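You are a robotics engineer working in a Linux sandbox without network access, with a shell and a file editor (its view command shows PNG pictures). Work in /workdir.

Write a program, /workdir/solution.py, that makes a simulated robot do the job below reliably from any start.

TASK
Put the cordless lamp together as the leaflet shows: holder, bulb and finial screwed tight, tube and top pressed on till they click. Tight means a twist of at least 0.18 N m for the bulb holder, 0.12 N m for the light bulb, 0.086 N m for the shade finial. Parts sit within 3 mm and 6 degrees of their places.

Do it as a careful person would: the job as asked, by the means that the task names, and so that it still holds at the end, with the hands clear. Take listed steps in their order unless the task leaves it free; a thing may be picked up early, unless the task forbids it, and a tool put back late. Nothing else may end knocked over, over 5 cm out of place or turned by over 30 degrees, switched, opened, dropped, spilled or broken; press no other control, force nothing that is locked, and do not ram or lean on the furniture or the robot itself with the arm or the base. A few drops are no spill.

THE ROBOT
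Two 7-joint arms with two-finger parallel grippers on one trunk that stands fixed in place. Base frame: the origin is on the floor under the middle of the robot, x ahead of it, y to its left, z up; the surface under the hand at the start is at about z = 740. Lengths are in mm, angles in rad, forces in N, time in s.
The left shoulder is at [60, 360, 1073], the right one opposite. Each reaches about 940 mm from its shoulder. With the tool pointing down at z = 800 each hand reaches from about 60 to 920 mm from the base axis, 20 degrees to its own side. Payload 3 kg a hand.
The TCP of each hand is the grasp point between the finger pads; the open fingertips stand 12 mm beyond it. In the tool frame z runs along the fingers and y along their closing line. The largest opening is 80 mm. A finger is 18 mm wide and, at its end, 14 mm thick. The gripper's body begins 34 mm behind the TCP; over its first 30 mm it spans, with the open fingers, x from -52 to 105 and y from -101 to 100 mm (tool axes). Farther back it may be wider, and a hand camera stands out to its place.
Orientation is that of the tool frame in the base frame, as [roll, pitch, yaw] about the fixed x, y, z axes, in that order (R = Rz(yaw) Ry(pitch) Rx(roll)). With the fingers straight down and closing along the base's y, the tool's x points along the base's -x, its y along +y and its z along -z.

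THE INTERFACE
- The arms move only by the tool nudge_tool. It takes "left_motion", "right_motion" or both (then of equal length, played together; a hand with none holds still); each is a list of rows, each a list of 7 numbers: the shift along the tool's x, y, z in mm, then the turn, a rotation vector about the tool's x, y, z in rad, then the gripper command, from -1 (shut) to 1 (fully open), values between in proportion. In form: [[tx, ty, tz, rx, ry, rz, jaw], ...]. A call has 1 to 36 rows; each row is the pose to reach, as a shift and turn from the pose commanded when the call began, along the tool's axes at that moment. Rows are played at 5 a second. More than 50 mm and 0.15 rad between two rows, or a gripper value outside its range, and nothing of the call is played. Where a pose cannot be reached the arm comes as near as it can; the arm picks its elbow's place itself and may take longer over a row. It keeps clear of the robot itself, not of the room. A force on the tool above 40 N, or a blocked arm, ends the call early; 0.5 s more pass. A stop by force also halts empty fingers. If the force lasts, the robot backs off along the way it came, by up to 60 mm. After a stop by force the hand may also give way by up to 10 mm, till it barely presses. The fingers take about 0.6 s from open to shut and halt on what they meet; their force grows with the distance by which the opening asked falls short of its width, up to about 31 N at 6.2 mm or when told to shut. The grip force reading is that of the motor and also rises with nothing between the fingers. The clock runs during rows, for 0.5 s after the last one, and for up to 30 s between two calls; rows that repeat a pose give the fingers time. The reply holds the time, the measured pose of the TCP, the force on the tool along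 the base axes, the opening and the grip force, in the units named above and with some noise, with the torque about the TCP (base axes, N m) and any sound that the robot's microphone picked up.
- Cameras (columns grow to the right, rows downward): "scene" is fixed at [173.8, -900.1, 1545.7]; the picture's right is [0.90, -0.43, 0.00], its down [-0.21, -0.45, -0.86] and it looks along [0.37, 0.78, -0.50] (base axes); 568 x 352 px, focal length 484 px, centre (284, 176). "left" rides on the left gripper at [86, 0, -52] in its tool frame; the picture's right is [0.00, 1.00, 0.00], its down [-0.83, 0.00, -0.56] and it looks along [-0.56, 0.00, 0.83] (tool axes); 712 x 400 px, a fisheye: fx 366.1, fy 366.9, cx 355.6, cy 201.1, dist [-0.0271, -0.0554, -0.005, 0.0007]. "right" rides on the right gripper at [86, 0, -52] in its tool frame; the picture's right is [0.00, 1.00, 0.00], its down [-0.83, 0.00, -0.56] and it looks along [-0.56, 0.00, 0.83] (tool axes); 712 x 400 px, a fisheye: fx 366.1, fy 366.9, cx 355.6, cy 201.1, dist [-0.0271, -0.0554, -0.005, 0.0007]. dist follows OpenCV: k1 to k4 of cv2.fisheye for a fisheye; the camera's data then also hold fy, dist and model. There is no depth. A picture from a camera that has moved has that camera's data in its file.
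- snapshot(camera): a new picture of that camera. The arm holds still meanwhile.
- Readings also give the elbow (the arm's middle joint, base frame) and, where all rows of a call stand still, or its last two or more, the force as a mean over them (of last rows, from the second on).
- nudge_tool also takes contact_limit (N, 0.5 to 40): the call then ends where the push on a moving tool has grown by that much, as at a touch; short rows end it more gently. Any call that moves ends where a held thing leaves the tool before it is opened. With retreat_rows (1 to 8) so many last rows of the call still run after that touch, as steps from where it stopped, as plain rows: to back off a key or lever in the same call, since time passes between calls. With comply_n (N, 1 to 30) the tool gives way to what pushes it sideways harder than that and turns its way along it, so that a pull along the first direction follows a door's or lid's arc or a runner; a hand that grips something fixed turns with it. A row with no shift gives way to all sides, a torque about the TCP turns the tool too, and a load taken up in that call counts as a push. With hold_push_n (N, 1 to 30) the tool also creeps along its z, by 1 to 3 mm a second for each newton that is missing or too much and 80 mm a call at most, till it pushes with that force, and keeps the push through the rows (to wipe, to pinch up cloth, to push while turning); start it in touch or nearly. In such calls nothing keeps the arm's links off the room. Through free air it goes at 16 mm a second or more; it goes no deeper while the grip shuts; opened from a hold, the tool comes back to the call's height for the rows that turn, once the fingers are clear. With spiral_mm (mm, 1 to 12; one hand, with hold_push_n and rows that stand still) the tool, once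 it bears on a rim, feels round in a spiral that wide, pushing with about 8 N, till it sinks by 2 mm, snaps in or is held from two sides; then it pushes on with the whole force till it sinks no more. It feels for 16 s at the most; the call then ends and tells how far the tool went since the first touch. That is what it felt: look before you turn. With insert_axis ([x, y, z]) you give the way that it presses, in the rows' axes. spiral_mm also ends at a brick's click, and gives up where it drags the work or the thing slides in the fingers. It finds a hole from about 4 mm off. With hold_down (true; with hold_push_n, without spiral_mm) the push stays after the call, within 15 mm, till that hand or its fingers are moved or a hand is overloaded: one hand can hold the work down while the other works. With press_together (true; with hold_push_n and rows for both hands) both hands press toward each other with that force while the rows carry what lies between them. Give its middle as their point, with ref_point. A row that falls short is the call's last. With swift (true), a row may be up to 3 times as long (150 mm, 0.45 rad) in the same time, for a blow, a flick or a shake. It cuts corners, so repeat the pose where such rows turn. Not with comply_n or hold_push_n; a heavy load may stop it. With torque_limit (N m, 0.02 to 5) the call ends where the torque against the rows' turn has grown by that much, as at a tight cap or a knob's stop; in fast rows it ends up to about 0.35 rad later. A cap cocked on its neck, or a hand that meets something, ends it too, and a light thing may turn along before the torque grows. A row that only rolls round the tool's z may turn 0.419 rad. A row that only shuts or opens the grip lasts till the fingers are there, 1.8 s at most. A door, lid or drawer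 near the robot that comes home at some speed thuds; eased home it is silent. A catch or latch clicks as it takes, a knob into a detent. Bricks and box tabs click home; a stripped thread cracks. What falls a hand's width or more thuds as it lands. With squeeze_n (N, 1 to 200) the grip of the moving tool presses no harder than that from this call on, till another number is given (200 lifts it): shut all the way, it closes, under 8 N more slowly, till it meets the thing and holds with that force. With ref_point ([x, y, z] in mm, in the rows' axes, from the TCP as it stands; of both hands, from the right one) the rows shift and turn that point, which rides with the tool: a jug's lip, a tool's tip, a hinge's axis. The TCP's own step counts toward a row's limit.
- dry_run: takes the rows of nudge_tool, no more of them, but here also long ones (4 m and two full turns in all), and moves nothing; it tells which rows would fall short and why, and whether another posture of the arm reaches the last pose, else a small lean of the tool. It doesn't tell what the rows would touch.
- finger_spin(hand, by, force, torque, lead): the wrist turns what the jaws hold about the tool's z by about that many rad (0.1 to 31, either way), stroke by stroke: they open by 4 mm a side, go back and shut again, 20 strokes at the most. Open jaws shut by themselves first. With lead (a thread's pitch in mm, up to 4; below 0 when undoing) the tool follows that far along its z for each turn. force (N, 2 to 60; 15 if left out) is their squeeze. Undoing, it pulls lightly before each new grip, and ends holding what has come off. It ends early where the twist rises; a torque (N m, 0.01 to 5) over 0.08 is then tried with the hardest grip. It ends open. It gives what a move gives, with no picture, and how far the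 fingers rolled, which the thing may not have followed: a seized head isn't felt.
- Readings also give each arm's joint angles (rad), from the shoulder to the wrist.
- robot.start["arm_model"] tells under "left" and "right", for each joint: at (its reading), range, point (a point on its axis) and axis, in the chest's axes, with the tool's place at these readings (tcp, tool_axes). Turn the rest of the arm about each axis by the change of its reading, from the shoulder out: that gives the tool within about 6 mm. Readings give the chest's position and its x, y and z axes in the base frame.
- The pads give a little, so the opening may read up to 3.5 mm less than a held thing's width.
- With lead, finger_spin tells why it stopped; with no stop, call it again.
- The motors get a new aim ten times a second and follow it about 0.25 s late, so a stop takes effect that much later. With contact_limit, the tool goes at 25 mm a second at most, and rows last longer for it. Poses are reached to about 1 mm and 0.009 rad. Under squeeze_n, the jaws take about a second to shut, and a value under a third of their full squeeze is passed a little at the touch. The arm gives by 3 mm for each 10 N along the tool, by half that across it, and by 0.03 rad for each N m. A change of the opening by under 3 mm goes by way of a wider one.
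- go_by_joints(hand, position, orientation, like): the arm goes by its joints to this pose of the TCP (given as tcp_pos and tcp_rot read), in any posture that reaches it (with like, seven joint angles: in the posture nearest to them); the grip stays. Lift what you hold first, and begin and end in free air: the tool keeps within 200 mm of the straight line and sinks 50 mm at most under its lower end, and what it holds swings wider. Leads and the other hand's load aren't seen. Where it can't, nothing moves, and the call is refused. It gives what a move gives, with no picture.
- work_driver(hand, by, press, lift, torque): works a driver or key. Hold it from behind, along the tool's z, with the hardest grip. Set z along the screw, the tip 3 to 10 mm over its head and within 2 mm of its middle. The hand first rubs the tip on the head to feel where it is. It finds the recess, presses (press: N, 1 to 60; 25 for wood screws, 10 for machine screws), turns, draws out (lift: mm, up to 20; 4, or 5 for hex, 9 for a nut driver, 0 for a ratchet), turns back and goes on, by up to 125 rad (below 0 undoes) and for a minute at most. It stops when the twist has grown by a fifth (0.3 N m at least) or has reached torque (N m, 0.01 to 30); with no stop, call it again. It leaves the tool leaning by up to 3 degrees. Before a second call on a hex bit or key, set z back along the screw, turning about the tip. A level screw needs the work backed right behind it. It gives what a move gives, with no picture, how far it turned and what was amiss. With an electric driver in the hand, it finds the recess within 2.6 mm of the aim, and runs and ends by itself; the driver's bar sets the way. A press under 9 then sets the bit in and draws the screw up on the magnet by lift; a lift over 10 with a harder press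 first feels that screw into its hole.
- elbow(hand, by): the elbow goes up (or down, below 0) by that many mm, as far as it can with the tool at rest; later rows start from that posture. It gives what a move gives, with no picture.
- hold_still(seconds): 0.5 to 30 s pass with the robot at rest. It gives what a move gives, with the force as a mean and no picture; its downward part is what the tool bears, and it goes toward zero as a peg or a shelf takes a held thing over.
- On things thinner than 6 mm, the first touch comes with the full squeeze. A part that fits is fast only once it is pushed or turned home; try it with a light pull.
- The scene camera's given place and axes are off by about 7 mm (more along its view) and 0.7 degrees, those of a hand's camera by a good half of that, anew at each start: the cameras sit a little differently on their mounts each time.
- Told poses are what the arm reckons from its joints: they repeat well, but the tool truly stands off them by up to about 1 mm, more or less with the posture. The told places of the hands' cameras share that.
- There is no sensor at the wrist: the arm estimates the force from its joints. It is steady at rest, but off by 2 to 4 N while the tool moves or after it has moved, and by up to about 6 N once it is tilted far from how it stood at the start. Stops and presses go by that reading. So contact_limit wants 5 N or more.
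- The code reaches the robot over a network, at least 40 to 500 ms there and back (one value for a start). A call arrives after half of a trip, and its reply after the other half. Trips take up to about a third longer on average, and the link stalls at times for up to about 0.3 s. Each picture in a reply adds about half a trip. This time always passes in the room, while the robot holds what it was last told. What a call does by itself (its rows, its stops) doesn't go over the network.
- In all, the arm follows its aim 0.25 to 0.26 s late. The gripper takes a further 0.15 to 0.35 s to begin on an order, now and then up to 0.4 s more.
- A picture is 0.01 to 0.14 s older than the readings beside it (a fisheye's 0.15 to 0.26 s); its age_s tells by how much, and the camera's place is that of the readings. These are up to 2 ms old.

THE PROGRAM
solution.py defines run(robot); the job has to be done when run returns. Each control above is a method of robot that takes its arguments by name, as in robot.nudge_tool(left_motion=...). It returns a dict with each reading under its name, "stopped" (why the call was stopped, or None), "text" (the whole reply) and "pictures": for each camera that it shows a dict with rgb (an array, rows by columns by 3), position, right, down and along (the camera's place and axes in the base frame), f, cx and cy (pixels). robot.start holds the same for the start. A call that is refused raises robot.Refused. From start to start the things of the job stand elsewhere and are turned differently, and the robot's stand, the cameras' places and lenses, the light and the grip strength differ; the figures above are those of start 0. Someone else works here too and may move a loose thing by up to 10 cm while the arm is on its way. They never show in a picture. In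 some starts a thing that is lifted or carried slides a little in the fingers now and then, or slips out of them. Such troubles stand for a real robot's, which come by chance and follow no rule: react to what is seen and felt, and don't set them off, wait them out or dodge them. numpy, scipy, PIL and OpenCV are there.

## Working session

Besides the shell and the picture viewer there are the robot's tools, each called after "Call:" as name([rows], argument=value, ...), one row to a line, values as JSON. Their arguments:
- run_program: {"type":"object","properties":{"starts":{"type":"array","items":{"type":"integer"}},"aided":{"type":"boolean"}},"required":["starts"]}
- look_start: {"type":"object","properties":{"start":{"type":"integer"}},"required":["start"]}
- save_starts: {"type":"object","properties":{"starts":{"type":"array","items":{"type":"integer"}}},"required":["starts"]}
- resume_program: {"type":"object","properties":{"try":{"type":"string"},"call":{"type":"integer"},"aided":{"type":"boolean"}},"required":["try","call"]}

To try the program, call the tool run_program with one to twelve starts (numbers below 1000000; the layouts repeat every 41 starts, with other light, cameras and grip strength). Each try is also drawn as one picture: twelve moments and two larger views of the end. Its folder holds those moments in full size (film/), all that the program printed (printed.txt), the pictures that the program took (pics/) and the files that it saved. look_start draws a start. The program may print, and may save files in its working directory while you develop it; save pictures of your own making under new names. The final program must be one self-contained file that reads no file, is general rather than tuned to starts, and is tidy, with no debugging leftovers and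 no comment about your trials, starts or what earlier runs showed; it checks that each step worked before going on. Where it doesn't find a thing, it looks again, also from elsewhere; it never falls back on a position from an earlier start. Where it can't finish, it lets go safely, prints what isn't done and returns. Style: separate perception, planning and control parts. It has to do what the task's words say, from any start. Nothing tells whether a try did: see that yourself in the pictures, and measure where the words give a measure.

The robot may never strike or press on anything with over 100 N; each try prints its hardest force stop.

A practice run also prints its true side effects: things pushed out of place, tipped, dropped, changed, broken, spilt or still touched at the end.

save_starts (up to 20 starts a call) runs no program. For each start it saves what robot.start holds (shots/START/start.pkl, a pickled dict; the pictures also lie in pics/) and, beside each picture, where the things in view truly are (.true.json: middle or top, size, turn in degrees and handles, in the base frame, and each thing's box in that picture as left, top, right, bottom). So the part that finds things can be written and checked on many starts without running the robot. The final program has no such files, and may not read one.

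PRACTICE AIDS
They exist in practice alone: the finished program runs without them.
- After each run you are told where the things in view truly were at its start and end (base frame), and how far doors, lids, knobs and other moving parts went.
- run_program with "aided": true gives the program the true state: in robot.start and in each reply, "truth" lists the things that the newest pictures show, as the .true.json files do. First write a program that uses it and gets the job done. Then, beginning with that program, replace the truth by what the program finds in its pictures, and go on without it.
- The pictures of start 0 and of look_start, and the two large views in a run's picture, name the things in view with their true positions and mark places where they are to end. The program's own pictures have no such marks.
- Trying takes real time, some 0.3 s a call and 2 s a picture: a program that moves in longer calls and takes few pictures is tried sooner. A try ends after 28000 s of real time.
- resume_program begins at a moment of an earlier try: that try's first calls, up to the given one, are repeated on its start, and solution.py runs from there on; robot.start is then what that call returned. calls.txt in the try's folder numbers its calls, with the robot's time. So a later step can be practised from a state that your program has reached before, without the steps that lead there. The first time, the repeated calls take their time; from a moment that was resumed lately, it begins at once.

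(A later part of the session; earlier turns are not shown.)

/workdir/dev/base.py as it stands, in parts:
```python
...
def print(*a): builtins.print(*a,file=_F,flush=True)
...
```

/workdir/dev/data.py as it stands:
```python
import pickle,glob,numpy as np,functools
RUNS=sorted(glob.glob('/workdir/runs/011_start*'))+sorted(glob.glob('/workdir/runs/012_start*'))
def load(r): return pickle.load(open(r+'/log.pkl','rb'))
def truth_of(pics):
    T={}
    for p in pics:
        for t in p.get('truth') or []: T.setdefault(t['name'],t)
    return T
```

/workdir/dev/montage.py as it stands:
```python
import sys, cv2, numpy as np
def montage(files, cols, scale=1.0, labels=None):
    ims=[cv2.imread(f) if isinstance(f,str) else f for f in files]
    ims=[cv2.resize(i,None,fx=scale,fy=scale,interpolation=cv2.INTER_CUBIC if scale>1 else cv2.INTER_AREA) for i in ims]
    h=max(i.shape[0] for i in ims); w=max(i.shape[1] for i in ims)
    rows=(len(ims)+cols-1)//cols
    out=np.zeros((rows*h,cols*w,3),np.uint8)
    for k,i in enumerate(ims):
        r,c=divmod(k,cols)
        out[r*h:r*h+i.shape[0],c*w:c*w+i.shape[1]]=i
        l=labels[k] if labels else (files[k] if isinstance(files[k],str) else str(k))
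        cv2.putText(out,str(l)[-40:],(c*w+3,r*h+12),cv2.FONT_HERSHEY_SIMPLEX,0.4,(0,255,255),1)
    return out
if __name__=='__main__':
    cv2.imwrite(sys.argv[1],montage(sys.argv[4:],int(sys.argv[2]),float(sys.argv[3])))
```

```bash
cd /workdir && grep -v "^ *[0-9.]* #[0-9]* *\. [lr] [0-9]*  \[.*w [0-9.]* [0-9.]*  $" runs/014_start3/out.txt | cut -c1-210 | sed -n 1,230p
```

```text
   0.0 #0  > survey 
  35.4 #22  = survey  -> [10] 
  35.4 #22  > bring_foot_in_reach 
  35.4 #22  = bring_foot_in_reach  -> True 
  35.4 #22  > install seat disc
  35.4 #23    .dry right hand would fall short: row 2, 3, 4 (row 2: the arm would meet the other arm; short by 36.0 mm and 0.087 rad; another posture of the arm reaches the last pose)
  35.4 #24    .dry right hand would fall short: row 2, 3, 4 (row 2: the arm would meet the other arm; short by 62.0 mm and 0.14 rad; another posture of the arm reaches the last pose)
  35.4 #25    .dry right hand would fall short: row 2, 3, 4 (row 2: the arm would meet the other arm; short by 36.0 mm and 0.035 rad; another posture of the arm reaches the last pose)
  35.4 #26    .dry left hand would fall short: row 5, 6 (row 5: the arm would meet the other arm; short by 136.0 mm and 0.07 rad; no clear posture reaches the last pose from here; it does with the tool turned b
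  35.4 #27    .dry right hand would fall short: row 2, 3, 4 (row 2: the arm would meet the other arm; short by 54.0 mm and 0.175 rad; another posture of the arm reaches the last pose)
  35.4 #28    .dry left hand would fall short: row 5, 6 (row 5: the arm would meet the other arm; short by 175.0 mm and 0.559 rad; no clear posture reaches the last pose from here)
  35.4 #29    .dry left hand would fall short: row 6, 7 (row 6: the arm would meet the other arm; short by 175.0 mm and 0.82 rad; no clear posture reaches the last pose from here; it does with the tool turned b
  35.4 #30    .dry right hand would fall short: row 2, 4 (row 2: the arm would meet the other arm; short by 24.0 mm and 0.052 rad; another posture of the arm reaches the last pose)
  35.4 #31    .dry left hand would fall short: row 7, 8 (row 7: the arm would meet the other arm; short by 105.0 mm and 0.559 rad; no clear posture reaches the last pose from here; it does with the tool turned 
  35.4 #32    .dry right hand would fall short: row 2, 3, 4 (row 2: the arm would meet the other arm; short by 63.0 mm and 0.157 rad; another posture of the arm reaches the last pose)
  35.4 #33    .dry left hand would fall short: row 6, 7 (row 6: the arm would meet the other arm; short by 159.0 mm and 0.628 rad; another posture of the arm reaches the last pose)
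  35.4 #34    .dry every row is in reach
  35.4 #34    > carry_out plan(seat disc left c2.7 <[464.2 276.1 756.6] y-12 t23> -> None y30 t23)
  35.4 #34      > inspect_lamp left 0
  53.5 #41        = find_lamp 0 [3] [679.3   0.1] -> [678.9   0.7] TRUTH [678.0, 0.0] z[740.0, 892.0] tilt0
  53.5 #41      = inspect_lamp  -> [3] TRUTH [678.0, 0.0] z[740.0, 892.0] tilt0
  53.5 #41      > take plan(seat disc left c2.7 <[464.2 276.1 756.6] y-12 t23> -> None y30 t23)
  56.8 #42        > sighted left seat disc <[464.2 276.1 740. ] lean 0 head 0> 12
  56.8 #43        = sighted  -> <[464.7 276.8 740. ] lean 0 head 0> TRUTH [465.0, 275.0] z[740.0, 753.0] tilt0
  58.1 #44        > sighted left seat disc <[464.7 276.8 740. ] lean 0 head 0> 5
  58.1 #45        = sighted  -> <[465.1 276.7 740. ] lean 0 head 0> TRUTH [465.0, 275.0] z[740.0, 753.0] tilt0
  62.6 #49        . l 3 {'contact_limit': 8.0} [465.2 276.7 756.7] F [0.2, -0.5, -0.3] w 76.0 0.1  
  64.3 #51        = depth_in_hand seat disc [-6.2 -0.  15.2] [ 0.4  0.  -0.9] -> 0.49 TRUTH [465.0, 277.0] z[740.0, 753.0] tilt0
  64.3 #51      = take  -> 0.49 
  64.3 #51      > mount left 0.52 0.49
  69.9 #54        > insert left [678.9   0.7] 0.52
  70.7 #55          . l 1 {'contact_limit': 8.0} [679.2   1.  915.4] F [-2.0, 0.3, -0.6] w 51.9 37.0  
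  78.3 #56          . l 35 {'contact_limit': 6.0} [679.    0.9 864.4] F [-0.9, -0.7, -1.3] w 51.9 36.8  
  78.3 #56        > fasten left seat disc
  81.9 #59    > height_of left seat disc
  81.9 #59      > inspect_lamp left 1
  90.3 #63        = find_lamp 1 [2] [678.9   0.7] -> [679.    0.8] TRUTH [678.0, 0.0] z[740.0, 892.0] tilt0
  90.3 #63      = inspect_lamp  -> [2] TRUTH [678.0, 0.0] z[740.0, 892.0] tilt0
  90.3 #63      = height_on_lamp seat disc [678.9   0.7] [2] -> None TRUTH [678.0, 0.0] z[762.0, 775.0] tilt0
  90.3 #63    > search seat disc
  90.3 #63      > survey 
 124.8 #84      = survey  -> [10] 
 124.8 #84      = find_anyhow seat disc [10] [11] -> seat disc <[ 871.5 -137.1  766.9] lean 90 head 173> 0.39 TRUTH [678.0, 0.0] z[762.0, 775.0] tilt0
 133.9 #90      = find_anyhow seat disc [3] [11] -> None TRUTH [678.0, 0.0] z[762.0, 775.0] tilt0
 133.9 #90    ! install Setback the seat disc is not on the lamp
 133.9 #90  > install seat disc
 133.9 #91    .dry every row is in reach
 133.9 #91    > carry_out plan(seat disc right c79.0 <[ 857.6 -135.5  766.9] y173 t52> -> [ 440. -200.] y23 t-20)
 133.9 #91      > take plan(seat disc right c79.0 <[ 857.6 -135.5  766.9] y173 t52> -> [ 440. -200.] y23 t-20)
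 136.8 #92        . r 20  [ 839.1 -192.   946.1] F [-0.8, -0.1, 0.0] w 80.1 0.1  ['right hand out of reach, approached as far as the arm can: row 3 (row 3: the arm is stretched; short by 4.0 mm and 0.122 rad)']
 136.8 #92        ! take Setback the right arm did not get through
 136.8 #92      ! carry_out Setback the right arm did not get through
 136.8 #92    ! install Setback the right arm did not get through
 136.8 #92  > install seat disc
 136.8 #93    .dry every row is in reach
 136.8 #93    > carry_out plan(seat disc right c79.0 <[ 857.6 -135.5  766.9] y173 t52> -> [ 440. -200.] y23 t-20)
 136.8 #93      > take plan(seat disc right c79.0 <[ 857.6 -135.5  766.9] y173 t52> -> [ 440. -200.] y23 t-20)
 138.9 #94        . r 19  [ 833.7 -188.5  945.3] F [0.4, -0.8, 0.4] w 80.1 0.0  ['right hand out of reach, approached as far as the arm can: row 3 (row 3: the arm is stretched; short by 4.0 mm and 0.07 rad)']
 138.9 #94        ! take Setback the right arm did not get through
 138.9 #94      ! carry_out Setback the right arm did not get through
 138.9 #94    ! install Setback the right arm did not get through
 138.9 #94  > install seat disc
 138.9 #95    .dry every row is in reach
 138.9 #95    > carry_out plan(seat disc right c79.0 <[ 857.6 -135.5  766.9] y173 t52> -> [ 440. -200.] y23 t-20)
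 138.9 #95      > take plan(seat disc right c79.0 <[ 857.6 -135.5  766.9] y173 t52> -> [ 440. -200.] y23 t-20)
 143.9 #96        > sighted right seat disc <[ 871.5 -137.1  766.9] lean 90 head 173> 12
 146.2 #99          > search seat disc [ 865.7 -136.4]
 148.9 #100            . r 21  [ 844.5 -125.7  946.1] F [-0.2, -1.0, 0.8] w 80.1 0.1  ['right hand out of reach, approached as far as the arm can: row 9 (row 9: the arm is stretched; short by 1.0 mm and 0.052 r
 148.9 #100            ! search Setback the right arm did not get through
 148.9 #100          ! sighted Setback the right arm did not get through
 148.9 #100        ! take Setback the right arm did not get through
 148.9 #100      ! carry_out Setback the right arm did not get through
 148.9 #100    ! install Setback the right arm did not get through
 148.9 #100  > install seat disc
 148.9 #100    > height_of left seat disc
 148.9 #100      > inspect_lamp left 1
 160.9 #105        = find_lamp 1 [2] [678.9   0.8] -> [678.8   1. ] TRUTH [678.0, 0.0] z[740.0, 892.0] tilt0
 160.9 #105      = inspect_lamp  -> [2] TRUTH [678.0, 0.0] z[740.0, 892.0] tilt0
 160.9 #105      = height_on_lamp seat disc [678.9   0.8] [2] -> None TRUTH [678.0, 0.0] z[762.0, 775.0] tilt0
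 160.9 #105    > search seat disc
 160.9 #105      > survey 
 195.2 #126      = survey  -> [10] 
 195.2 #126      = find_anyhow seat disc [10] [11] -> seat disc <[ 871.4 -136.6  766.9] lean 90 head 174> 0.38 TRUTH [678.0, 0.0] z[762.0, 775.0] tilt0
 204.4 #132      = find_anyhow seat disc [3] [11] -> None TRUTH [678.0, 0.0] z[762.0, 775.0] tilt0
 204.4 #132    ! install Setback the seat disc is not on the lamp
 204.4 #132  > install seat disc
 204.4 #133    .dry every row is in reach
 204.4 #133    > carry_out plan(seat disc right c77.1 <[ 857.5 -135.1  766.9] y174 t44> -> [ 440. -200.] y23 t-24)
 204.4 #133      > take plan(seat disc right c77.1 <[ 857.5 -135.1  766.9] y174 t44> -> [ 440. -200.] y23 t-24)
 207.4 #134        . r 18  [ 840.9 -191.5  936.5] F [0.7, -0.5, 0.6] w 80.1 0.1  ['right hand out of reach, approached as far as the arm can: row 3 (row 3: the arm is stretched; short by 5.0 mm and 0.14 rad)']
 207.4 #134        ! take Setback the right arm did not get through
 207.4 #134      ! carry_out Setback the right arm did not get through
 207.4 #134    ! install Setback the right arm did not get through
 207.4 #134  > install seat disc
 207.4 #135    .dry every row is in reach
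 207.4 #135    > carry_out plan(seat disc right c77.1 <[ 857.5 -135.1  766.9] y174 t44> -> [ 440. -200.] y23 t-24)
 207.4 #135      > take plan(seat disc right c77.1 <[ 857.5 -135.1  766.9] y174 t44> -> [ 440. -200.] y23 t-24)
 212.4 #136        > sighted right seat disc <[ 871.4 -136.6  766.9] lean 90 head 174> 12
 214.6 #139          > search seat disc [ 865.7 -135.9]
 217.1 #140            . r 21  [ 844.2 -125.2  931.3] F [-0.1, -0.2, 1.9] w 80.1 0.1  ['right hand out of reach, approached as far as the arm can: row 9 (row 9: the arm is stretched; short by 1.0 mm and 0.052 r
 217.1 #140            ! search Setback the right arm did not get through
 217.1 #140          ! sighted Setback the right arm did not get through
 217.1 #140        ! take Setback the right arm did not get through
 217.1 #140      ! carry_out Setback the right arm did not get through
 217.1 #140    ! install Setback the right arm did not get through
 217.1 #140  > install seat disc
 217.1 #140    > height_of left seat disc
 217.1 #140      > inspect_lamp left 1
 229.1 #145        = find_lamp 1 [2] [678.9   0.9] -> [678.8   0.9] TRUTH [678.0, 0.0] z[740.0, 892.0] tilt0
 229.1 #145      = inspect_lamp  -> [2] TRUTH [678.0, 0.0] z[740.0, 892.0] tilt0
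 229.1 #145      = height_on_lamp seat disc [678.9   0.9] [2] -> 22.64 TRUTH [678.0, 0.0] z[762.0, 775.0] tilt0
 229.1 #145    = height_of  -> 22.64 TRUTH [678.0, 0.0] z[762.0, 775.0] tilt0
 229.1 #145  = install  -> True TRUTH [678.0, 0.0] z[762.0, 775.0] tilt0
 229.1 #145  > install pear vase
 229.1 #146    .dry every row is in reach
 229.1 #146    > carry_out plan(pear vase left c0.0 <[637.6 320.9 765.5] y-4 t0> -> None y-30 t0)
 229.1 #146      > take plan(pear vase left c0.0 <[637.6 320.9 765.5] y-4 t0> -> None y-30 t0)
 233.2 #147        > sighted left pear vase <[637.6 320.9 740. ] lean 0 head 0> 12
 233.2 #148        = sighted  -> <[637.2 321.2 740. ] lean 0 head 0> TRUTH [637.0, 320.0] z[740.0, 798.0] tilt0
 234.6 #149        > sighted left pear vase <[637.2 321.2 740. ] lean 0 head 0> 5
 234.6 #150        = sighted  -> <[636.7 320.9 740. ] lean 0 head 0> TRUTH [637.0, 320.0] z[740.0, 798.0] tilt0
 238.5 #152        . l 9 {'contact_limit': 8.0} [636.9 320.6 765.5] F [-1.1, -1.2, -0.2] w 79.9 0.0  
 240.3 #154        = depth_in_hand pear vase [ 0.2  0.  25.6] [ 0.  0. -1.] -> 1.51 TRUTH [637.0, 321.0] z[740.0, 798.0] tilt0
 240.3 #154      = take  -> 1.51 
 240.3 #154      > mount left -0.53 1.51
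 245.9 #157        > insert left [678.8   0.9] -0.53
 246.7 #158          . l 1 {'contact_limit': 8.0} [679.    0.9 924.9] F [-1.1, 1.4, -1.0] w 55.8 37.0  
 254.5 #159          . l 36 {'contact_limit': 6.0} [678.5   0.6 871.1] F [-2.2, -2.4, -2.5] w 55.8 37.7  
 256.1 #160          . l 5 {'contact_limit': 6.0} [678.5   0.5 863.8] F [-1.7, -1.7, -1.4] w 55.8 36.7  
 256.1 #160        > fasten left pear vase
 259.7 #163    > height_of left pear vase
 259.7 #163      > inspect_lamp left 2
 266.5 #167        = find_lamp 2 [2] [678.8   0.9] -> [678.7   0.9] TRUTH [678.0, 0.0] z[740.0, 892.0] tilt0
 266.5 #167      = inspect_lamp  -> [2] TRUTH [678.0, 0.0] z[740.0, 892.0] tilt0
 266.5 #167      = height_on_lamp pear vase [678.8   0.9] [2] -> 33.87 TRUTH [678.0, 0.0] z[775.0, 833.0] tilt0
 266.5 #167    = height_of  -> 33.87 TRUTH [678.0, 0.0] z[775.0, 833.0] tilt0
 266.5 #167  = install  -> True TRUTH [678.0, 0.0] z[775.0, 833.0] tilt0
 266.5 #167  > install spacer ring
 266.5 #168    .dry every row is in reach
 266.5 #168    > carry_out plan(spacer ring left c0.4 <[778.6 178.9 754. ] y-14 t0> -> None y-30 t0)
 266.5 #168      > take plan(spacer ring left c0.4 <[778.6 178.9 754. ] y-14 t0> -> None y-30 t0)
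 270.4 #169        > sighted left spacer ring <[778.6 178.9 740. ] lean 0 head 0> 12
 270.4 #170        = sighted  -> <[778.9 179.  740. ] lean 0 head 0> TRUTH [778.0, 178.0] z[740.0, 751.0] tilt0
 271.8 #171        > sighted left spacer ring <[778.9 179.  740. ] lean 0 head 0> 5
 271.8 #172        = sighted  -> <[778.6 178.9 740. ] lean 0 head 0> TRUTH [778.0, 178.0] z[740.0, 751.0] tilt0
 276.4 #176        . l 3 {'contact_limit': 8.0} [778.5 179.2 754.1] F [-1.5, 0.6, 1.2] w 55.8 0.1  
 278.3 #178        = depth_in_hand spacer ring [-0.2  0.  14.2] [ 0.  0. -1.] -> -0.40 TRUTH [779.0, 179.0] z[740.0, 751.0] tilt0
 278.3 #178      = take  -> -0.40 
 278.3 #178      > mount left -0.53 -0.40
 282.3 #180        > insert left [678.7   0.9] -0.53
 283.1 #181          . l 1 {'contact_limit': 8.0} [678.7   1.  914.1] F [-0.5, -1.4, 0.3] w 32.8 36.9  
 290.7 #182          . l 35 {'contact_limit': 6.0} [678.    1.  862.2] F [-0.2, -3.2, -1.2] w 32.8 37.3  
 290.7 #182        > fasten left spacer ring
 294.3 #185    > height_of left spacer ring
 294.3 #185      > inspect_lamp left 3
 301.1 #189        = find_lamp 3 [2] [678.7   0.9] -> [678.8   0.9] TRUTH [678.0, 0.0] z[740.0, 892.0] tilt0
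 301.1 #189      = inspect_lamp  -> [2] TRUTH [678.0, 0.0] z[740.0, 892.0] tilt0
 301.1 #189      = height_on_lamp spacer ring [678.7   0.9] [2] -> 92.31 TRUTH [679.0, -1.0] z[833.0, 844.0] tilt0
 301.1 #189    = height_of  -> 92.31 TRUTH [679.0, -1.0] z[833.0, 844.0] tilt0
 301.1 #189  = install  -> True TRUTH [679.0, -1.0] z[833.0, 844.0] tilt0
 301.1 #189  > install round bead
 301.1 #190    .dry every row is in reach
 301.1 #190    > carry_out plan(round bead left c0.0 <[740.1 300.9 757. ] y-5 t0> -> None y-30 t0)
 301.1 #190      > take plan(round bead left c0.0 <[740.1 300.9 757. ] y-5 t0> -> None y-30 t0)
 305.4 #191        > sighted left round bead <[740.1 300.9 740. ] lean 0 head 0> 12
 305.4 #192        = sighted  -> <[740.  300.7 740. ] lean 0 head 0> TRUTH [740.0, 300.0] z[740.0, 774.0] tilt0
 306.8 #193        > sighted left round bead <[740.  300.7 740. ] lean 0 head 0> 5
 306.8 #194        = sighted  -> <[740.1 301.  740. ] lean 0 head 0> TRUTH [740.0, 300.0] z[740.0, 774.0] tilt0
 311.1 #197        . l 7 {'contact_limit': 8.0} [740.6 300.8 757.1] F [-0.3, -2.1, 2.2] w 63.8 0.1  
 312.8 #199        = depth_in_hand round bead [ 0.5  0.  17.1] [ 0.  0. -1.] -> 0.80 TRUTH [740.0, 301.0] z[740.0, 774.0] tilt0
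 312.8 #199      = take  -> 0.80 
 312.8 #199      > mount left -0.53 0.80
 317.1 #201        > insert left [678.8   0.9] -0.53
 317.9 #202          . l 1 {'contact_limit': 8.0} [679.4   1.3 916.9] F [-1.1, -2.5, -1.5] w 41.0 37.2  
 325.8 #203          . l 36 {'contact_limit': 6.0} [679.1   0.4 863.6] F [-2.3, -3.1, -0.5] w 41.0 37.1  
 325.8 #203        > fasten left round bead
 329.8 #206    > height_of left round bead
 329.8 #206      > inspect_lamp left 4
 336.5 #210        = find_lamp 4 [2] [678.8   0.9] -> [678.7   0.9] TRUTH [678.0, 0.0] z[740.0, 892.0] tilt0
 336.5 #210      = inspect_lamp  -> [2] TRUTH [678.0, 0.0] z[740.0, 892.0] tilt0
 336.5 #210      = height_on_lamp round bead [678.8   0.9] [2] -> 103.46 TRUTH [679.0, 1.0] z[844.0, 878.0] tilt0
 336.5 #210    = height_of  -> 103.46 TRUTH [679.0, 1.0] z[844.0, 878.0] tilt0
 336.5 #210  = install  -> True TRUTH [679.0, 1.0] z[844.0, 878.0] tilt0
 336.5 #210  > install gallery dish
 336.5 #211    .dry every row is in reach
 336.5 #211    > carry_out plan(gallery dish left c0.0 <[650.5 197.5 754. ] y-15 t0> -> None y-30 t0)
 336.5 #211      > take plan(gallery dish left c0.0 <[650.5 197.5 754. ] y-15 t0> -> None y-30 t0)
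 340.2 #212        > sighted left gallery dish <[650.5 197.5 740. ] lean 0 head 0> 12
 340.2 #213        = sighted  -> <[650.3 197.3 740. ] lean 0 head 0> TRUTH [650.0, 196.0] z[740.0, 754.0] tilt0
 341.6 #214        > sighted left gallery dish <[650.3 197.3 740. ] lean 0 head 0> 5
 341.6 #215        = sighted  -> <[650.3 197.4 740. ] lean 0 head 0> TRUTH [650.0, 196.0] z[740.0, 754.0] tilt0
 344.2 #217        . l 4 {'contact_limit': 8.0} [650.9 198.2 753.9] F [-0.9, -0.3, 0.7] w 80.1 0.0  
 345.9 #219        = depth_in_hand gallery dish [ 0.4 -0.  14.1] [ 0.  0. -1.] -> -0.84 TRUTH [651.0, 198.0] z[740.0, 754.0] tilt0
 345.9 #219      = take  -> -0.84 
 345.9 #219      > mount left -0.53 -0.84
 351.9 #223        > insert left [678.7   0.9] -0.53
 352.7 #224          . l 1 {'contact_limit': 8.0} [679.    0.2 913.7] F [0.3, 0.2, -1.4] w 58.0 36.9  
 356.9 #225          . l 17 {'contact_limit': 6.0} [678.6   0.5 891.9] F [-1.9, 0.9, 1.0] w 58.0 36.9 STOP:stopped in row 17 (left hand): the force on the tool changed by as muc 
 358.3 #226          . l 2 {'contact_limit': 6.0} [678.6   0.6 892. ] F [-2.3, 0.8, 1.0] w 58.0 37.1 STOP:stopped in row 2 (left hand): the force on the tool changed by as much 
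 358.3 #226        > fasten left gallery dish
 361.6 #229    > height_of left gallery dish
 361.6 #229      > inspect_lamp left 5
 368.4 #233        = find_lamp 5 [2] [678.7   0.9] -> [679.2   0.7] TRUTH [678.0, 0.0] z[740.0, 892.0] tilt0
 368.4 #233      = inspect_lamp  -> [2] TRUTH [678.0, 0.0] z[740.0, 892.0] tilt0
 368.4 #233      = height_on_lamp gallery dish [678.7   0.9] [2] -> 138.26 TRUTH [678.0, 0.0] z[878.0, 892.0] tilt0
 368.4 #233    = height_of  -> 138.26 TRUTH [678.0, 0.0] z[878.0, 892.0] tilt0
 368.4 #233  = install  -> True TRUTH [678.0, 0.0] z[878.0, 892.0] tilt0
 368.4 #233  > install bulb holder
 368.4 #234    .dry right hand would fall short: row 3, 4, 5, 6, 7, 8, 9 (row 3: the arm would meet the other arm; short by 52.0 mm and 0.332 rad; no clear posture reaches the last pose from here)
 368.4 #235    .dry left hand would fall short: row 5, 6, 7, 8 (row 5: joint 7 at its end (1 is at the shoulder); short by 1.0 mm and 0.332 rad; another posture of the arm reaches the last pose)
 368.4 #236    .dry right hand would fall short: row 3, 4, 5, 6, 7, 8, 9 (row 3: the arm would meet the other arm; short by 39.0 mm and 0.244 rad; another posture of the arm reaches the last pose)
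 368.4 #237    .dry right hand would fall short: row 3, 4, 5, 6, 7, 8, 9 (row 3: the arm would meet the other arm; short by 52.0 mm and 0.332 rad; another posture of the arm reaches the last pose)
 368.4 #238    .dry right hand would fall short: row 3, 4, 5, 6, 7, 8 (row 3: the arm would meet the other arm; short by 39.0 mm and 0.244 rad; another posture of the arm reaches the last pose)
 368.4 #239    .dry right hand would fall short: row 3, 4, 5, 6, 7, 8, 9, 10 (row 3: the arm would meet the other arm; short by 39.0 mm and 0.244 rad; another posture of the arm reaches the last pose)
 368.4 #240    .dry right hand would fall short: row 3, 4, 5, 6, 7, 8, 9 (row 3: the arm would meet the other arm; short by 39.0 mm and 0.244 rad; another posture of the arm reaches the last pose)
 368.4 #241    .dry right hand would fall short: row 3, 4, 5, 6, 7, 8 (row 3: the arm would meet the other arm; short by 52.0 mm and 0.332 rad; another posture of the arm reaches the last pose)
 368.4 #242    .dry right hand would fall short: row 3, 4, 5, 6, 7, 8, 9 (row 3: the arm would meet the other arm; short by 52.0 mm and 0.332 rad; another posture of the arm reaches the last pose)
 368.4 #243    .dry right hand would fall short: row 3, 4, 5, 6, 7, 8, 9 (row 3: the arm would meet the other arm; short by 27.0 mm and 0.175 rad; another posture of the arm reaches the last pose)
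 368.4 #244    .dry right hand would fall short: row 3, 4, 5, 6, 7, 8, 9, 10 (row 3: the arm would meet the other arm; short by 52.0 mm and 0.332 rad; another posture of the arm reaches the last pose)
 368.4 #245    .dry left hand would fall short: row 5, 6, 7, 8 (row 5: joint 2, 7 at its end (1 is at the shoulder); short by 1.0 mm and 0.349 rad; another posture of the arm reaches the last pose)
 368.4 #246    .dry right hand would fall short: row 3, 4, 5, 6, 7, 8, 9, 10 (row 3: the arm would meet the other arm; short by 27.0 mm and 0.175 rad; another posture of the arm reaches the last pose)
 368.4 #247    .dry left hand would fall short: row 5, 6, 7, 8 (row 5: joint 2, 7 at its end (1 is at the shoulder); short by 1.0 mm and 0.349 rad; another posture of the arm reaches the last pose)
 368.4 #248    .dry left hand would fall short: row 5, 6, 7, 8 (row 5: joint 2, 7 at its end (1 is at the shoulder); short by 1.0 mm and 0.349 rad; another posture of the arm reaches the last pose)
 368.4 #249    .dry right hand would fall short: row 3, 4, 5, 6, 7, 8 (row 3: the arm would meet the other arm; short by 27.0 mm and 0.175 rad; another posture of the arm reaches the last pose)
 368.4 #250    .dry right hand would fall short: row 3, 4, 5, 6, 7, 8, 9 (row 3: the arm would meet the other arm; short by 27.0 mm and 0.175 rad; another posture of the arm reaches the last pose)
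 368.4 #251    .dry left hand would fall short: row 5, 6, 7, 8, 9 (row 5: joint 2, 7 at its end (1 is at the shoulder); short by 1.0 mm and 0.349 rad; another posture of the arm reaches the last pose)
 368.4 #252    .dry left hand would fall short: row 5, 6, 7, 8 (row 5: joint 7 at its end (1 is at the shoulder); short by 1.0 mm and 0.332 rad; another posture of the arm reaches the last pose)
 368.4 #253    .dry left hand would fall short: row 5, 6, 7, 8 (row 5: joint 7 at its end (1 is at the shoulder); short by 1.0 mm and 0.332 rad; another posture of the arm reaches the last pose)
 368.4 #254    .dry left hand would fall short: row 5, 6, 7, 8 (row 5: joint 7 at its end (1 is at the shoulder); short by 1.0 mm and 0.332 rad; another posture of the arm reaches the last pose)
 368.4 #255    .dry left hand would fall short: row 5, 6, 7, 8, 9 (row 5: joint 7 at its end (1 is at the shoulder); short by 1.0 mm and 0.332 rad; another posture of the arm reaches the last pose)
```

```bash
cd /workdir && grep -v "^ *[0-9.]* #[0-9]* *\. [lr] [0-9]*  \[.*w [0-9.]* [0-9.]*  $" runs/014_start3/out.txt | cut -c1-200 | sed -n 231,480p | grep -v "would fall short" | head -150
```

```text
 368.4 #260    .dry every row is in reach
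 368.4 #260    > carry_out plan(bulb holder left c7.9 <[547.5   8.1 768. ] y9 t16> -> [520. 200.] y11 t16)
 368.4 #260      > take plan(bulb holder left c7.9 <[547.5   8.1 768. ] y9 t16> -> [520. 200.] y11 t16)
 373.8 #261        > sighted left bulb holder <[547.5   8.1 740. ] lean 0 head 0> 12
 373.8 #262        = sighted  -> <[546.6   9.  740. ] lean 0 head 0> TRUTH [547.0, 8.0] z[740.0, 772.0] tilt0
 375.2 #263        > sighted left bulb holder <[546.6   9.  740. ] lean 0 head 0> 5
 375.2 #264        = sighted  -> <[546.9   8.8 740. ] lean 0 head 0> TRUTH [547.0, 8.0] z[740.0, 772.0] tilt0
 377.9 #266        . l 4 {'contact_limit': 8.0} [546.6   9.2 768.3] F [-1.1, -0.7, -0.9] w 50.8 0.2  
 379.3 #268        = depth_in_hand bulb holder [-8.  -0.  27.2] [ 0.3  0.  -1. ] -> -0.34 TRUTH [547.0, 9.0] z[740.0, 772.0] tilt0
 379.3 #268      = take  -> -0.34 
 379.3 #268      > set_down left [520. 200.] 0.19 0.28
 384.7 #270        . l 6 {'contact_limit': 8.0} [520.1 199.  778.1] F [-0.3, -1.1, 0.3] w 26.5 37.1  
 387.8 #271        . l 12 {'contact_limit': 5.0} [519.4 199.6 768.5] F [-1.5, 1.1, 1.2] w 26.5 37.0 STOP:stopped in row 12 (left hand): the force on the tool changed by as muc 
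 388.8 #272        . l 2 {'contact_limit': 5.0} [520.  200.4 768.4] F [-1.6, -0.1, 4.5] w 26.5 36.7  
 389.6 #273        . l 1 {'contact_limit': 5.0} [520.3 200.4 768.4] F [-3.2, 0.4, 6.7] w 26.5 36.9  
 390.4 #274        . l 1 {'contact_limit': 5.0} [520.4 200.4 768.4] F [-2.9, 0.4, 6.4] w 26.5 37.2  
 395.4 #277  = install  -> False TRUTH [521.0, 200.0] z[740.0, 772.0] tilt0
 395.4 #277  > install bulb holder
 395.4 #279    .dry every row is in reach
 395.4 #279    > carry_out plan(bulb holder left c0.1 <[520. 200. 766.] y26 t0> -> None y-30 t0)
 395.4 #279      > take plan(bulb holder left c0.1 <[520. 200. 766.] y26 t0> -> None y-30 t0)
 398.3 #280        > sighted left bulb holder <[520. 200. 740.] lean 0 head 0> 12
 398.3 #281        = sighted  -> <[520.6 201.1 740. ] lean 0 head 0> TRUTH [521.0, 200.0] z[740.0, 772.0] tilt0
 399.7 #282        > sighted left bulb holder <[520.6 201.1 740. ] lean 0 head 0> 5
 399.7 #283        = sighted  -> <[520.1 201.5 740. ] lean 0 head 0> TRUTH [521.0, 200.0] z[740.0, 772.0] tilt0
 404.5 #287        . l 5 {'contact_limit': 8.0} [520.1 202.4 765.6] F [-1.2, -1.4, -0.6] w 50.5 0.0  
 406.1 #289        = depth_in_hand bulb holder [ 0.2 -0.  25.7] [ 0.  0. -1.] -> -0.46 TRUTH [520.0, 202.0] z[740.0, 772.0] tilt1
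 406.1 #289      = take  -> -0.46 
 406.1 #289      > mount left -0.53 -0.46
 409.8 #291        = depth_in_hand bulb holder [ 0.2 -0.  25.7] [ 0.  0. -1.] -> -0.46 TRUTH [680.0, 1.0] z[900.0, 933.0] tilt1
 413.0 #294        > insert left [678.9   0.8] -0.53
 413.8 #295          . l 1 {'contact_limit': 8.0} [679.7   1.1 925. ] F [-2.2, -2.2, 0.7] w 27.5 36.5  
 416.8 #296          . l 11 {'contact_limit': 6.0} [678.3  -0.2 912.1] F [-2.1, -2.0, 1.0] w 27.4 36.9 STOP:stopped in row 11 (left hand): the force on the tool changed by as muc 
 418.1 #297          . l 3 {'contact_limit': 6.0} [678.4  -0.2 912.2] F [-1.8, -2.1, 1.1] w 27.4 36.9 STOP:stopped in row 3 (left hand): the force on the tool changed by as much 
 418.1 #297        > fasten left bulb holder
 460.5 #298          . l finger_spin {'by': 12.566370614359172, 'force': 20, 'torque': 0.22499999999999998, 'lead': 1.3} [677.9   0.1 909.9] F [-0.1, -1.6, -1.4] w 43.5 0.0  ['fingers rolled: 12.566',
 497.5 #299          . l finger_spin {'by': 12.566370614359172, 'force': 20, 'torque': 0.22499999999999998, 'lead': 1.3} [678.1  -0.2 908.7] F [-1.7, -1.9, 0.3] w 42.3 0.1 STOP:the twist at the wrist 
 512.2 #300          . l finger_spin {'by': 1.0, 'force': 20, 'torque': 0.288, 'lead': 1.3} [678.   -0.6 908.8] F [-1.4, -0.4, -1.0] w 43.4 0.1 STOP:the twist at the wrist rose to the torque asked for
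 516.3 #303    > height_of left bulb holder
 516.3 #303      > inspect_lamp left 6
 524.3 #307        = find_lamp 6 [2] [678.9   0.8] -> [678.7   0.4] TRUTH [678.0, -1.0] z[740.0, 892.0] tilt0
 524.3 #307      = inspect_lamp  -> [2] TRUTH [678.0, -1.0] z[740.0, 892.0] tilt0
 524.3 #307      = height_on_lamp bulb holder [678.9   0.8] [2] -> 141.40 TRUTH [678.0, -1.0] z[882.0, 914.0] tilt0
 524.3 #307    = height_of  -> 141.40 TRUTH [678.0, -1.0] z[882.0, 914.0] tilt0
 524.3 #307  = install  -> True TRUTH [678.0, -1.0] z[882.0, 914.0] tilt0
 524.3 #307  > install light bulb
 524.3 #309    .dry every row is in reach
 524.3 #309    > carry_out plan(light bulb right c3.1 <[ 583.5 -241.4  782. ] y-2 t0> -> [ 560. -260.] y-19 t0)
 524.3 #309      > take plan(light bulb right c3.1 <[ 583.5 -241.4  782. ] y-2 t0> -> [ 560. -260.] y-19 t0)
 531.0 #311        > sighted right light bulb <[ 583.5 -241.4  740. ] lean 0 head 0> 12
 531.0 #312        = sighted  -> <[ 584.3 -240.5  740. ] lean 0 head 0> TRUTH [583.0, -241.0] z[740.0, 801.0] tilt0
 532.4 #313        > sighted right light bulb <[ 584.3 -240.5  740. ] lean 0 head 0> 5
 532.4 #314        = sighted  -> <[ 585.1 -240.4  740. ] lean 0 head 0> TRUTH [583.0, -241.0] z[740.0, 801.0] tilt0
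 536.3 #316        . r 7 {'contact_limit': 8.0} [ 586.  -240.5  782. ] F [-0.1, -1.5, -0.1] w 57.0 0.0  
 538.0 #318        = depth_in_hand light bulb [ 0.9  0.  41.9] [ 0.  0. -1.] -> 2.85 TRUTH [583.0, -240.0] z[740.0, 801.0] tilt0
 538.0 #318      = take  -> 2.85 
 538.0 #318      > set_down right [ 560. -260.] -0.33 0.00
 543.1 #320        . r 6 {'contact_limit': 8.0} [ 560.4 -260.6  791.8] F [0.1, -2.2, 2.0] w 33.3 37.5  
 546.3 #321        . r 12 {'contact_limit': 5.0} [ 561.3 -260.   781.9] F [-0.6, -0.6, 1.9] w 33.3 37.1 STOP:stopped in row 12 (right hand): the force on the tool changed by as mu 
 547.3 #322        . r 2 {'contact_limit': 5.0} [ 560.9 -260.7  781.8] F [-0.1, -1.2, 4.9] w 33.3 36.8  
 548.1 #323        . r 1 {'contact_limit': 5.0} [ 560.8 -260.5  781.7] F [0.4, -1.7, 6.9] w 33.3 36.9  
 548.9 #324        . r 1 {'contact_limit': 5.0} [ 560.7 -260.5  781.7] F [0.4, -1.1, 6.7] w 33.3 36.4  
 554.1 #327  = install  -> False TRUTH [558.0, -259.0] z[740.0, 801.0] tilt0
 554.1 #327  > install light bulb
 554.1 #328    .dry every row is in reach
 554.1 #328    > carry_out plan(light bulb right c0.0 <[ 560. -260.  782.] y-4 t0> -> None y30 t0)
 554.1 #328      > inspect_lamp right 6
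 563.0 #334        = find_lamp 6 [3] [678.8   0.6] -> [678.3   0.6] TRUTH [678.0, -1.0] z[740.0, 892.0] tilt0
 563.0 #334      = inspect_lamp  -> [3] TRUTH [678.0, -1.0] z[740.0, 892.0] tilt0
 563.0 #334      > take plan(light bulb right c0.0 <[ 560. -260.  782.] y-4 t0> -> None y30 t0)
 567.0 #335        > sighted right light bulb <[ 560. -260.  740.] lean 0 head 0> 12
 567.0 #336        = sighted  -> <[ 559.1 -258.6  740. ] lean 0 head 0> TRUTH [558.0, -259.0] z[740.0, 801.0] tilt0
 568.5 #337        > sighted right light bulb <[ 559.1 -258.6  740. ] lean 0 head 0> 5
 568.5 #338        = sighted  -> <[ 559.8 -258.4  740. ] lean 0 head 0> TRUTH [558.0, -259.0] z[740.0, 801.0] tilt0
 572.4 #340        . r 7 {'contact_limit': 8.0} [ 560.  -257.9  781.7] F [-0.3, -0.1, 1.5] w 57.0 0.0  
 574.1 #342        = depth_in_hand light bulb [ 0.1 -0.  41.5] [ 0.  0. -1.] -> 2.78 TRUTH [558.0, -257.0] z[740.0, 802.0] tilt2
 574.1 #342      = take  -> 2.78 
 574.1 #342      > mount right 0.53 2.78
 577.7 #344        = depth_in_hand light bulb [ 0.1 -0.  41.5] [ 0.  0. -1.] -> 5.26 TRUTH [676.0, 0.0] z[922.0, 984.0] tilt1
 577.7 #344        ! mount Setback the light bulb has slid in the fingers
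 577.7 #344      > put_aside right
 577.7 #344        > set_down right [ 560. -260.] -0.33 0.00
 583.1 #346          . r 7 {'contact_limit': 8.0} [ 560.7 -259.5  791.8] F [0.1, -1.3, 2.6] w 32.8 36.9  
 586.2 #347          . r 12 {'contact_limit': 5.0} [ 560.1 -259.9  781.6] F [0.2, -1.4, 1.8] w 32.8 36.8 STOP:stopped in row 12 (right hand): the force on the tool changed by as mu 
 587.6 #348          . r 2 {'contact_limit': 5.0} [ 560.  -259.9  781.5] F [0.8, -1.6, 1.8] w 32.8 37.4 STOP:stopped in row 2 (right hand): the force on the tool changed by as muc 
 592.5 #351      ! carry_out Setback the light bulb has slid in the fingers
 592.5 #351    ! install Setback the light bulb has slid in the fingers
 592.5 #351  > install light bulb
 592.5 #352    .dry every row is in reach
 592.5 #352    > carry_out plan(light bulb right c0.0 <[ 560. -260.  782.] y-4 t0> -> None y30 t0)
 592.5 #352      > take plan(light bulb right c0.0 <[ 560. -260.  782.] y-4 t0> -> None y30 t0)
 595.0 #353        > sighted right light bulb <[ 560. -260.  740.] lean 0 head 0> 12
 595.0 #354        = sighted  -> <[ 559.3 -258.9  740. ] lean 0 head 0> TRUTH [558.0, -260.0] z[740.0, 801.0] tilt0
 596.4 #355        > sighted right light bulb <[ 559.3 -258.9  740. ] lean 0 head 0> 5
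 599.4 #358          > search light bulb [ 559.3 -258.9]
 607.1 #364            = find_anyhow light bulb [3] [5] -> light bulb <[ 584.5 -346.3  750.1] lean 78 head 115> 0.68 TRUTH [571.0, -320.0] z[732.0, 780.0] tilt83
 607.1 #364          ! sighted Setback the light bulb was not where it had been
 607.1 #364        ! take Setback the light bulb was not where it had been
 607.1 #364      ! carry_out Setback the light bulb was not where it had been
 607.1 #364    ! install Setback the light bulb was not where it had been
 607.1 #364  > install light bulb
 607.1 #365    .dry every row is in reach
 607.1 #365    > carry_out plan(light bulb right c10.2 <[ 566.8 -309.3  758.8] y115 t40> -> [ 560. -260.] y11 t-36)
 607.1 #365      > take plan(light bulb right c10.2 <[ 566.8 -309.3  758.8] y115 t40> -> [ 560. -260.] y11 t-36)
 611.8 #366        > sighted right light bulb <[ 584.5 -346.3  750.1] lean 78 head 115> 12
 611.8 #367        = sighted  -> <[ 582.4 -347.4  750.1] lean 78 head 115> TRUTH [571.0, -320.0] z[732.0, 780.0] tilt83
 613.2 #368        > sighted right light bulb <[ 582.4 -347.4  750.1] lean 78 head 115> 5
 613.2 #369        = sighted  -> <[ 581.8 -347.6  750.1] lean 78 head 115> TRUTH [571.0, -320.0] z[732.0, 780.0] tilt83
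 617.0 #371        . r 7 {'contact_limit': 8.0} [ 564.4 -310.7  759. ] F [0.4, -0.5, 1.7] w 56.8 0.1  
 618.7 #373        = depth_in_hand light bulb [25.7  0.  32.9] [-0.6  0.  -0.8] -> -2.91 TRUTH [569.0, -321.0] z[732.0, 781.0] tilt84
 618.7 #373      = take  -> -2.91 
 618.7 #373      > set_down right [ 560. -260.] 0.20 -0.63
 626.5 #376        . r 7 {'contact_limit': 8.0} [ 561.  -259.8  821.7] F [1.5, 0.7, 1.9] w 33.2 36.7  ['right hand out of reach, approached as far as the arm can: row 1 (row 1: joint 6 at its end (1 i
 627.5 #377        . r 6 {'contact_limit': 8.0} [ 561.9 -259.   818.1] F [0.1, 1.1, 2.5] w 33.2 37.0  ['right hand out of reach, approached as far as the arm can: row 2 (row 2: joint 6 at its end (1 i
 628.5 #378        . r 6 {'contact_limit': 8.0} [ 561.8 -259.1  815.6] F [0.5, 1.3, 2.8] w 33.2 37.4  ['right hand out of reach, approached as far as the arm can: row 2 (row 2: joint 6 at its end (1 i
 629.7 #379        . r 5 {'contact_limit': 8.0} [ 562.7 -259.5  810.5] F [1.5, 1.1, 1.8] w 33.2 36.7  ['right hand out of reach, approached as far as the arm can: row 2 (row 2: joint 6 at its end (1 i
 634.5 #382  = install  -> False TRUTH [683.0, -253.0] z[732.0, 781.0] tilt90
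 634.5 #382  > install light bulb
 634.5 #383    .dry every row is in reach
 634.5 #383    > carry_out plan(light bulb right c0.0 <[ 560. -260.  782.] y-4 t0> -> None y30 t0)
 634.5 #383      > take plan(light bulb right c0.0 <[ 560. -260.  782.] y-4 t0> -> None y30 t0)
 637.8 #384        > sighted right light bulb <[ 560. -260.  740.] lean 0 head 0> 12
 640.1 #387          > search light bulb [ 560. -260.]
 647.9 #393            = find_anyhow light bulb [3] [5] -> light bulb <[ 709.7 -241.6  750.1] lean 78 head -158> 0.41 TRUTH [683.0, -253.0] z[732.0, 781.0] tilt90
 658.3 #399            = find_anyhow light bulb [3] [5] -> None TRUTH [683.0, -253.0] z[732.0, 781.0] tilt90
 658.3 #399          ! sighted Setback the light bulb was not where it had been
 658.3 #399        ! take Setback the light bulb was not where it had been
 658.3 #399      ! carry_out Setback the light bulb was not where it had been
 658.3 #399    ! install Setback the light bulb was not where it had been
 658.3 #399  > install light bulb
 658.3 #418    .dry every row is in reach
 658.3 #418    > carry_out plan(lamp shade right c4.7 <[ 749.9 -327.3  852. ] y3 t-16> -> [440. 240.] y118 t-16)
 658.3 #418      > take plan(lamp shade right c4.7 <[ 749.9 -327.3  852. ] y3 t-16> -> [440. 240.] y118 t-16)
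 664.1 #419        > sighted right lamp shade <[ 749.9 -327.3  740. ] lean 0 head 0> 12
 664.1 #420        = sighted  -> <[ 751.6 -327.3  740. ] lean 0 head 0> TRUTH [750.0, -327.0] z[740.0, 848.0] tilt0
 665.6 #421        > sighted right lamp shade <[ 751.6 -327.3  740. ] lean 0 head 0> 5
 665.6 #422        = sighted  -> <[ 749.6 -326.5  740. ] lean 0 head 0> TRUTH [750.0, -327.0] z[740.0, 848.0] tilt0
 668.1 #424        . r 3 {'contact_limit': 8.0} [ 749.5 -326.1  851.9] F [0.5, -0.8, 3.0] w 45.1 0.0  
 670.2 #426        = depth_in_hand lamp shade [ 30.9   0.  107.6] [-0.3  0.  -1. ] -> 6.41 TRUTH [750.0, -326.0] z[740.0, 848.0] tilt0
 670.2 #426      = take  -> 6.41 
 670.2 #426      > set_down right [440. 240.] 2.05 -0.28
 678.4 #429        . r 6 {'contact_limit': 8.0} [440.2 239.7 861. ] F [1.1, -0.6, 1.0] w 20.9 36.5  
 681.7 #430        . r 12 {'contact_limit': 5.0} [440.4 239.6 852.1] F [1.0, -0.4, 2.5] w 20.9 36.8 STOP:stopped in row 12 (right hand): the force on the tool changed by as mu 
 682.7 #431        . r 2 {'contact_limit': 5.0} [439.6 240.1 852.2] F [0.8, -1.2, 5.6] w 20.9 36.7  
 683.5 #432        . r 1 {'contact_limit': 5.0} [439.6 240.2 852.2] F [-0.2, -1.9, 6.8] w 20.9 37.3  
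 684.3 #433        . r 1 {'contact_limit': 5.0} [439.5 240.2 852.1] F [-0.7, -2.8, 8.1] w 20.9 37.1  
 689.5 #436  = install  -> False TRUTH [684.0, -261.0] z[731.0, 782.0] tilt95
 689.5 #436  > install light bulb
 689.5 #437    .dry every row is in reach
 689.5 #437    > carry_out plan(light bulb right c9.7 <[ 671.5 -256.8  758.8] y22 t-24> -> [ 700. -320.] y-56 t52)
```

```bash
cd /workdir && python3 - <<'EOF'
import pickle,glob,numpy as np
np.set_printoptions(precision=3,suppress=True,linewidth=200)
f=sorted(glob.glob('shots/*/start.pkl'))[0]; s=pickle.load(open(f,'rb'))
m=s['arm_model']['right']
for k,v in m.items(): print(k,np.array(v))
EOF
sed -n '/#373/,/#382/p' runs/014_start3/out.txt | cut -c1-330; grep -n "#365" runs/014_start3/out.txt | cut -c1-200; cat dev/core.py
```

```text
at [ 0.544  0.232  0.09   1.847 -0.023  1.065  0.646]
range [[-2.862  2.862]
 [-1.728  1.728]
 [-2.862  2.862]
 [ 0.105  3.037]
 [-2.862  2.862]
 [-0.576  3.124]
 [-3.648  2.077]]
point [[  60.  -360.     0. ]
 [  60.  -360.     0. ]
 [ 122.2 -322.4  307.5]
 [ 186.7 -274.6  288.6]
 [ 488.4  -50.6  174.3]
 [ 488.4  -50.6  174.3]
 [ 558.7    2.2   67.2]]
axis [[ 0.     0.     1.   ]
 [-0.518  0.856  0.   ]
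 [ 0.197  0.119  0.973]
 [-0.591  0.806  0.021]
 [ 0.699  0.525 -0.485]
 [-0.6    0.8    0.   ]
 [-0.001 -0.    -1.   ]]
slides [False False False False False False False]
tcp [558.6   2.2 -32.8]
tool_axes [[-1.     0.002  0.001]
 [ 0.002  1.    -0.   ]
 [-0.001 -0.    -1.   ]]
 618.7 #373        = depth_in_hand light bulb [25.7  0.  32.9] [-0.6  0.  -0.8] -> -2.91 TRUTH [569.0, -321.0] z[732.0, 781.0] tilt84
 618.7 #373      = take  -> -2.91 
 618.7 #373      > set_down right [ 560. -260.] 0.20 -0.63
 623.6 #374        . r 21  [ 559.2 -262.6  979.3] F [0.3, 0.1, 2.5] w 33.2 36.6  
 625.7 #375        . r 6  [ 561.1 -260.1  822.5] F [0.2, 0.1, 2.2] w 33.2 37.1  
 626.5 #376        . r 7 {'contact_limit': 8.0} [ 561.  -259.8  821.7] F [1.5, 0.7, 1.9] w 33.2 36.7  ['right hand out of reach, approached as far as the arm can: row 1 (row 1: joint 6 at its end (1 is at the shoulder); short by 4.0 mm and 0.0 rad)']
 627.5 #377        . r 6 {'contact_limit': 8.0} [ 561.9 -259.   818.1] F [0.1, 1.1, 2.5] w 33.2 37.0  ['right hand out of reach, approached as far as the arm can: row 2 (row 2: joint 6 at its end (1 is at the shoulder); short by 6.0 mm and 0.0 rad)']
 628.5 #378        . r 6 {'contact_limit': 8.0} [ 561.8 -259.1  815.6] F [0.5, 1.3, 2.8] w 33.2 37.4  ['right hand out of reach, approached as far as the arm can: row 2 (row 2: joint 6 at its end (1 is at the shoulder); short by 6.0 mm and 0.0 rad)']
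 629.7 #379        . r 5 {'contact_limit': 8.0} [ 562.7 -259.5  810.5] F [1.5, 1.1, 1.8] w 33.2 36.7  ['right hand out of reach, approached as far as the arm can: row 2 (row 2: joint 6 at its end (1 is at the shoulder); short by 5.0 mm and 0.017 rad)']
 630.9 #380        . r 1  [ 562.3 -259.3  810.3] F [1.5, 1.8, 1.8] w 57.1 0.1  
 633.3 #381        . r 8  [ 561.7 -259.1  968. ] F [0.9, 0.1, 2.3] w 57.1 0.0  
 634.5 #382        . r 1  [ 561.7 -259.1  968. ] F [0.7, 0.2, 2.1] w 80.1 0.1  
509: 607.1 #365    .dry every row is in reach
510: 607.1 #365    > carry_out plan(light bulb right c10.2 <[ 566.8 -309.3  758.8] y115 t40> -> [ 560. -260.] y11 t-36)
511: 607.1 #365      > take plan(light bulb right c10.2 <[ 566.8 -309.3  758.8] y115 t40> -> [ 560. -260.] y11 t-36)
import sys,glob
sys.path.insert(0,'/workdir/dev')
from data import *
from montage import montage
for _f in sorted(glob.glob('/workdir/src/[a-z]_*.py')): exec(compile(open(_f).read(),_f,'exec'))
np.set_printoptions(precision=2,suppress=True,linewidth=170)
PARTS={p.name:p for p in (FOOT,)+ORDER}
def pic_of(p,lenses):
    s=p['state'];h=p['side']
    q=Picture(p,lenses[h],s[h+'_gripper_width'])
    q.tag=p['tag'];q.side=h;q.truth={t['name']:t for t in p.get('truth') or []}
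    return q
def overlay(tr,size=360,gamma=0.75,traces=None):
    pic=tr.picture; lo,hi=tr.pixels.min(0),tr.pixels.max(0); c=(lo+hi)/2; half=max(hi-lo)/2*1.15+6; k=size/(2*half)
    M=np.array([[k,0,size/2-k*c[0]],[0,k,size/2-k*c[1]]])
    im=cv2.warpAffine((255*(pic.data['rgb'][...,::-1]/255.)**gamma).astype('u1'),M,(size,size),flags=cv2.INTER_CUBIC)
    for t in traces or [tr]:
        for p,o in zip(t.pixels,t.outer):
            cv2.circle(im,tuple(np.rint((M[:,:2]@p+M[:,2])*8).astype(int)),8,(255,0,255) if o else (255,255,0),-1,cv2.LINE_AA,3)
    return im
def on_table(xy): return lambda v: standing(np.array(xy[:2])+v)
def new_lenses(L):
    return {p['side']:Lens(p,np.array(p['state'][p['side']+'_tcp_pos']),Rotation.from_euler('xyz',p['state'][p['side']+'_tcp_rot']).as_matrix()) for p in L if p['tag']=='start' and p['side']!='scene'}
def lenses_for(r,L):
    M=pickle.load(open('/workdir/dev/mounts.pkl','rb'))[r]; out=new_lenses(L)
    for s in SIDES: out[s].mount,out[s].tint=M[s]
    return out
```

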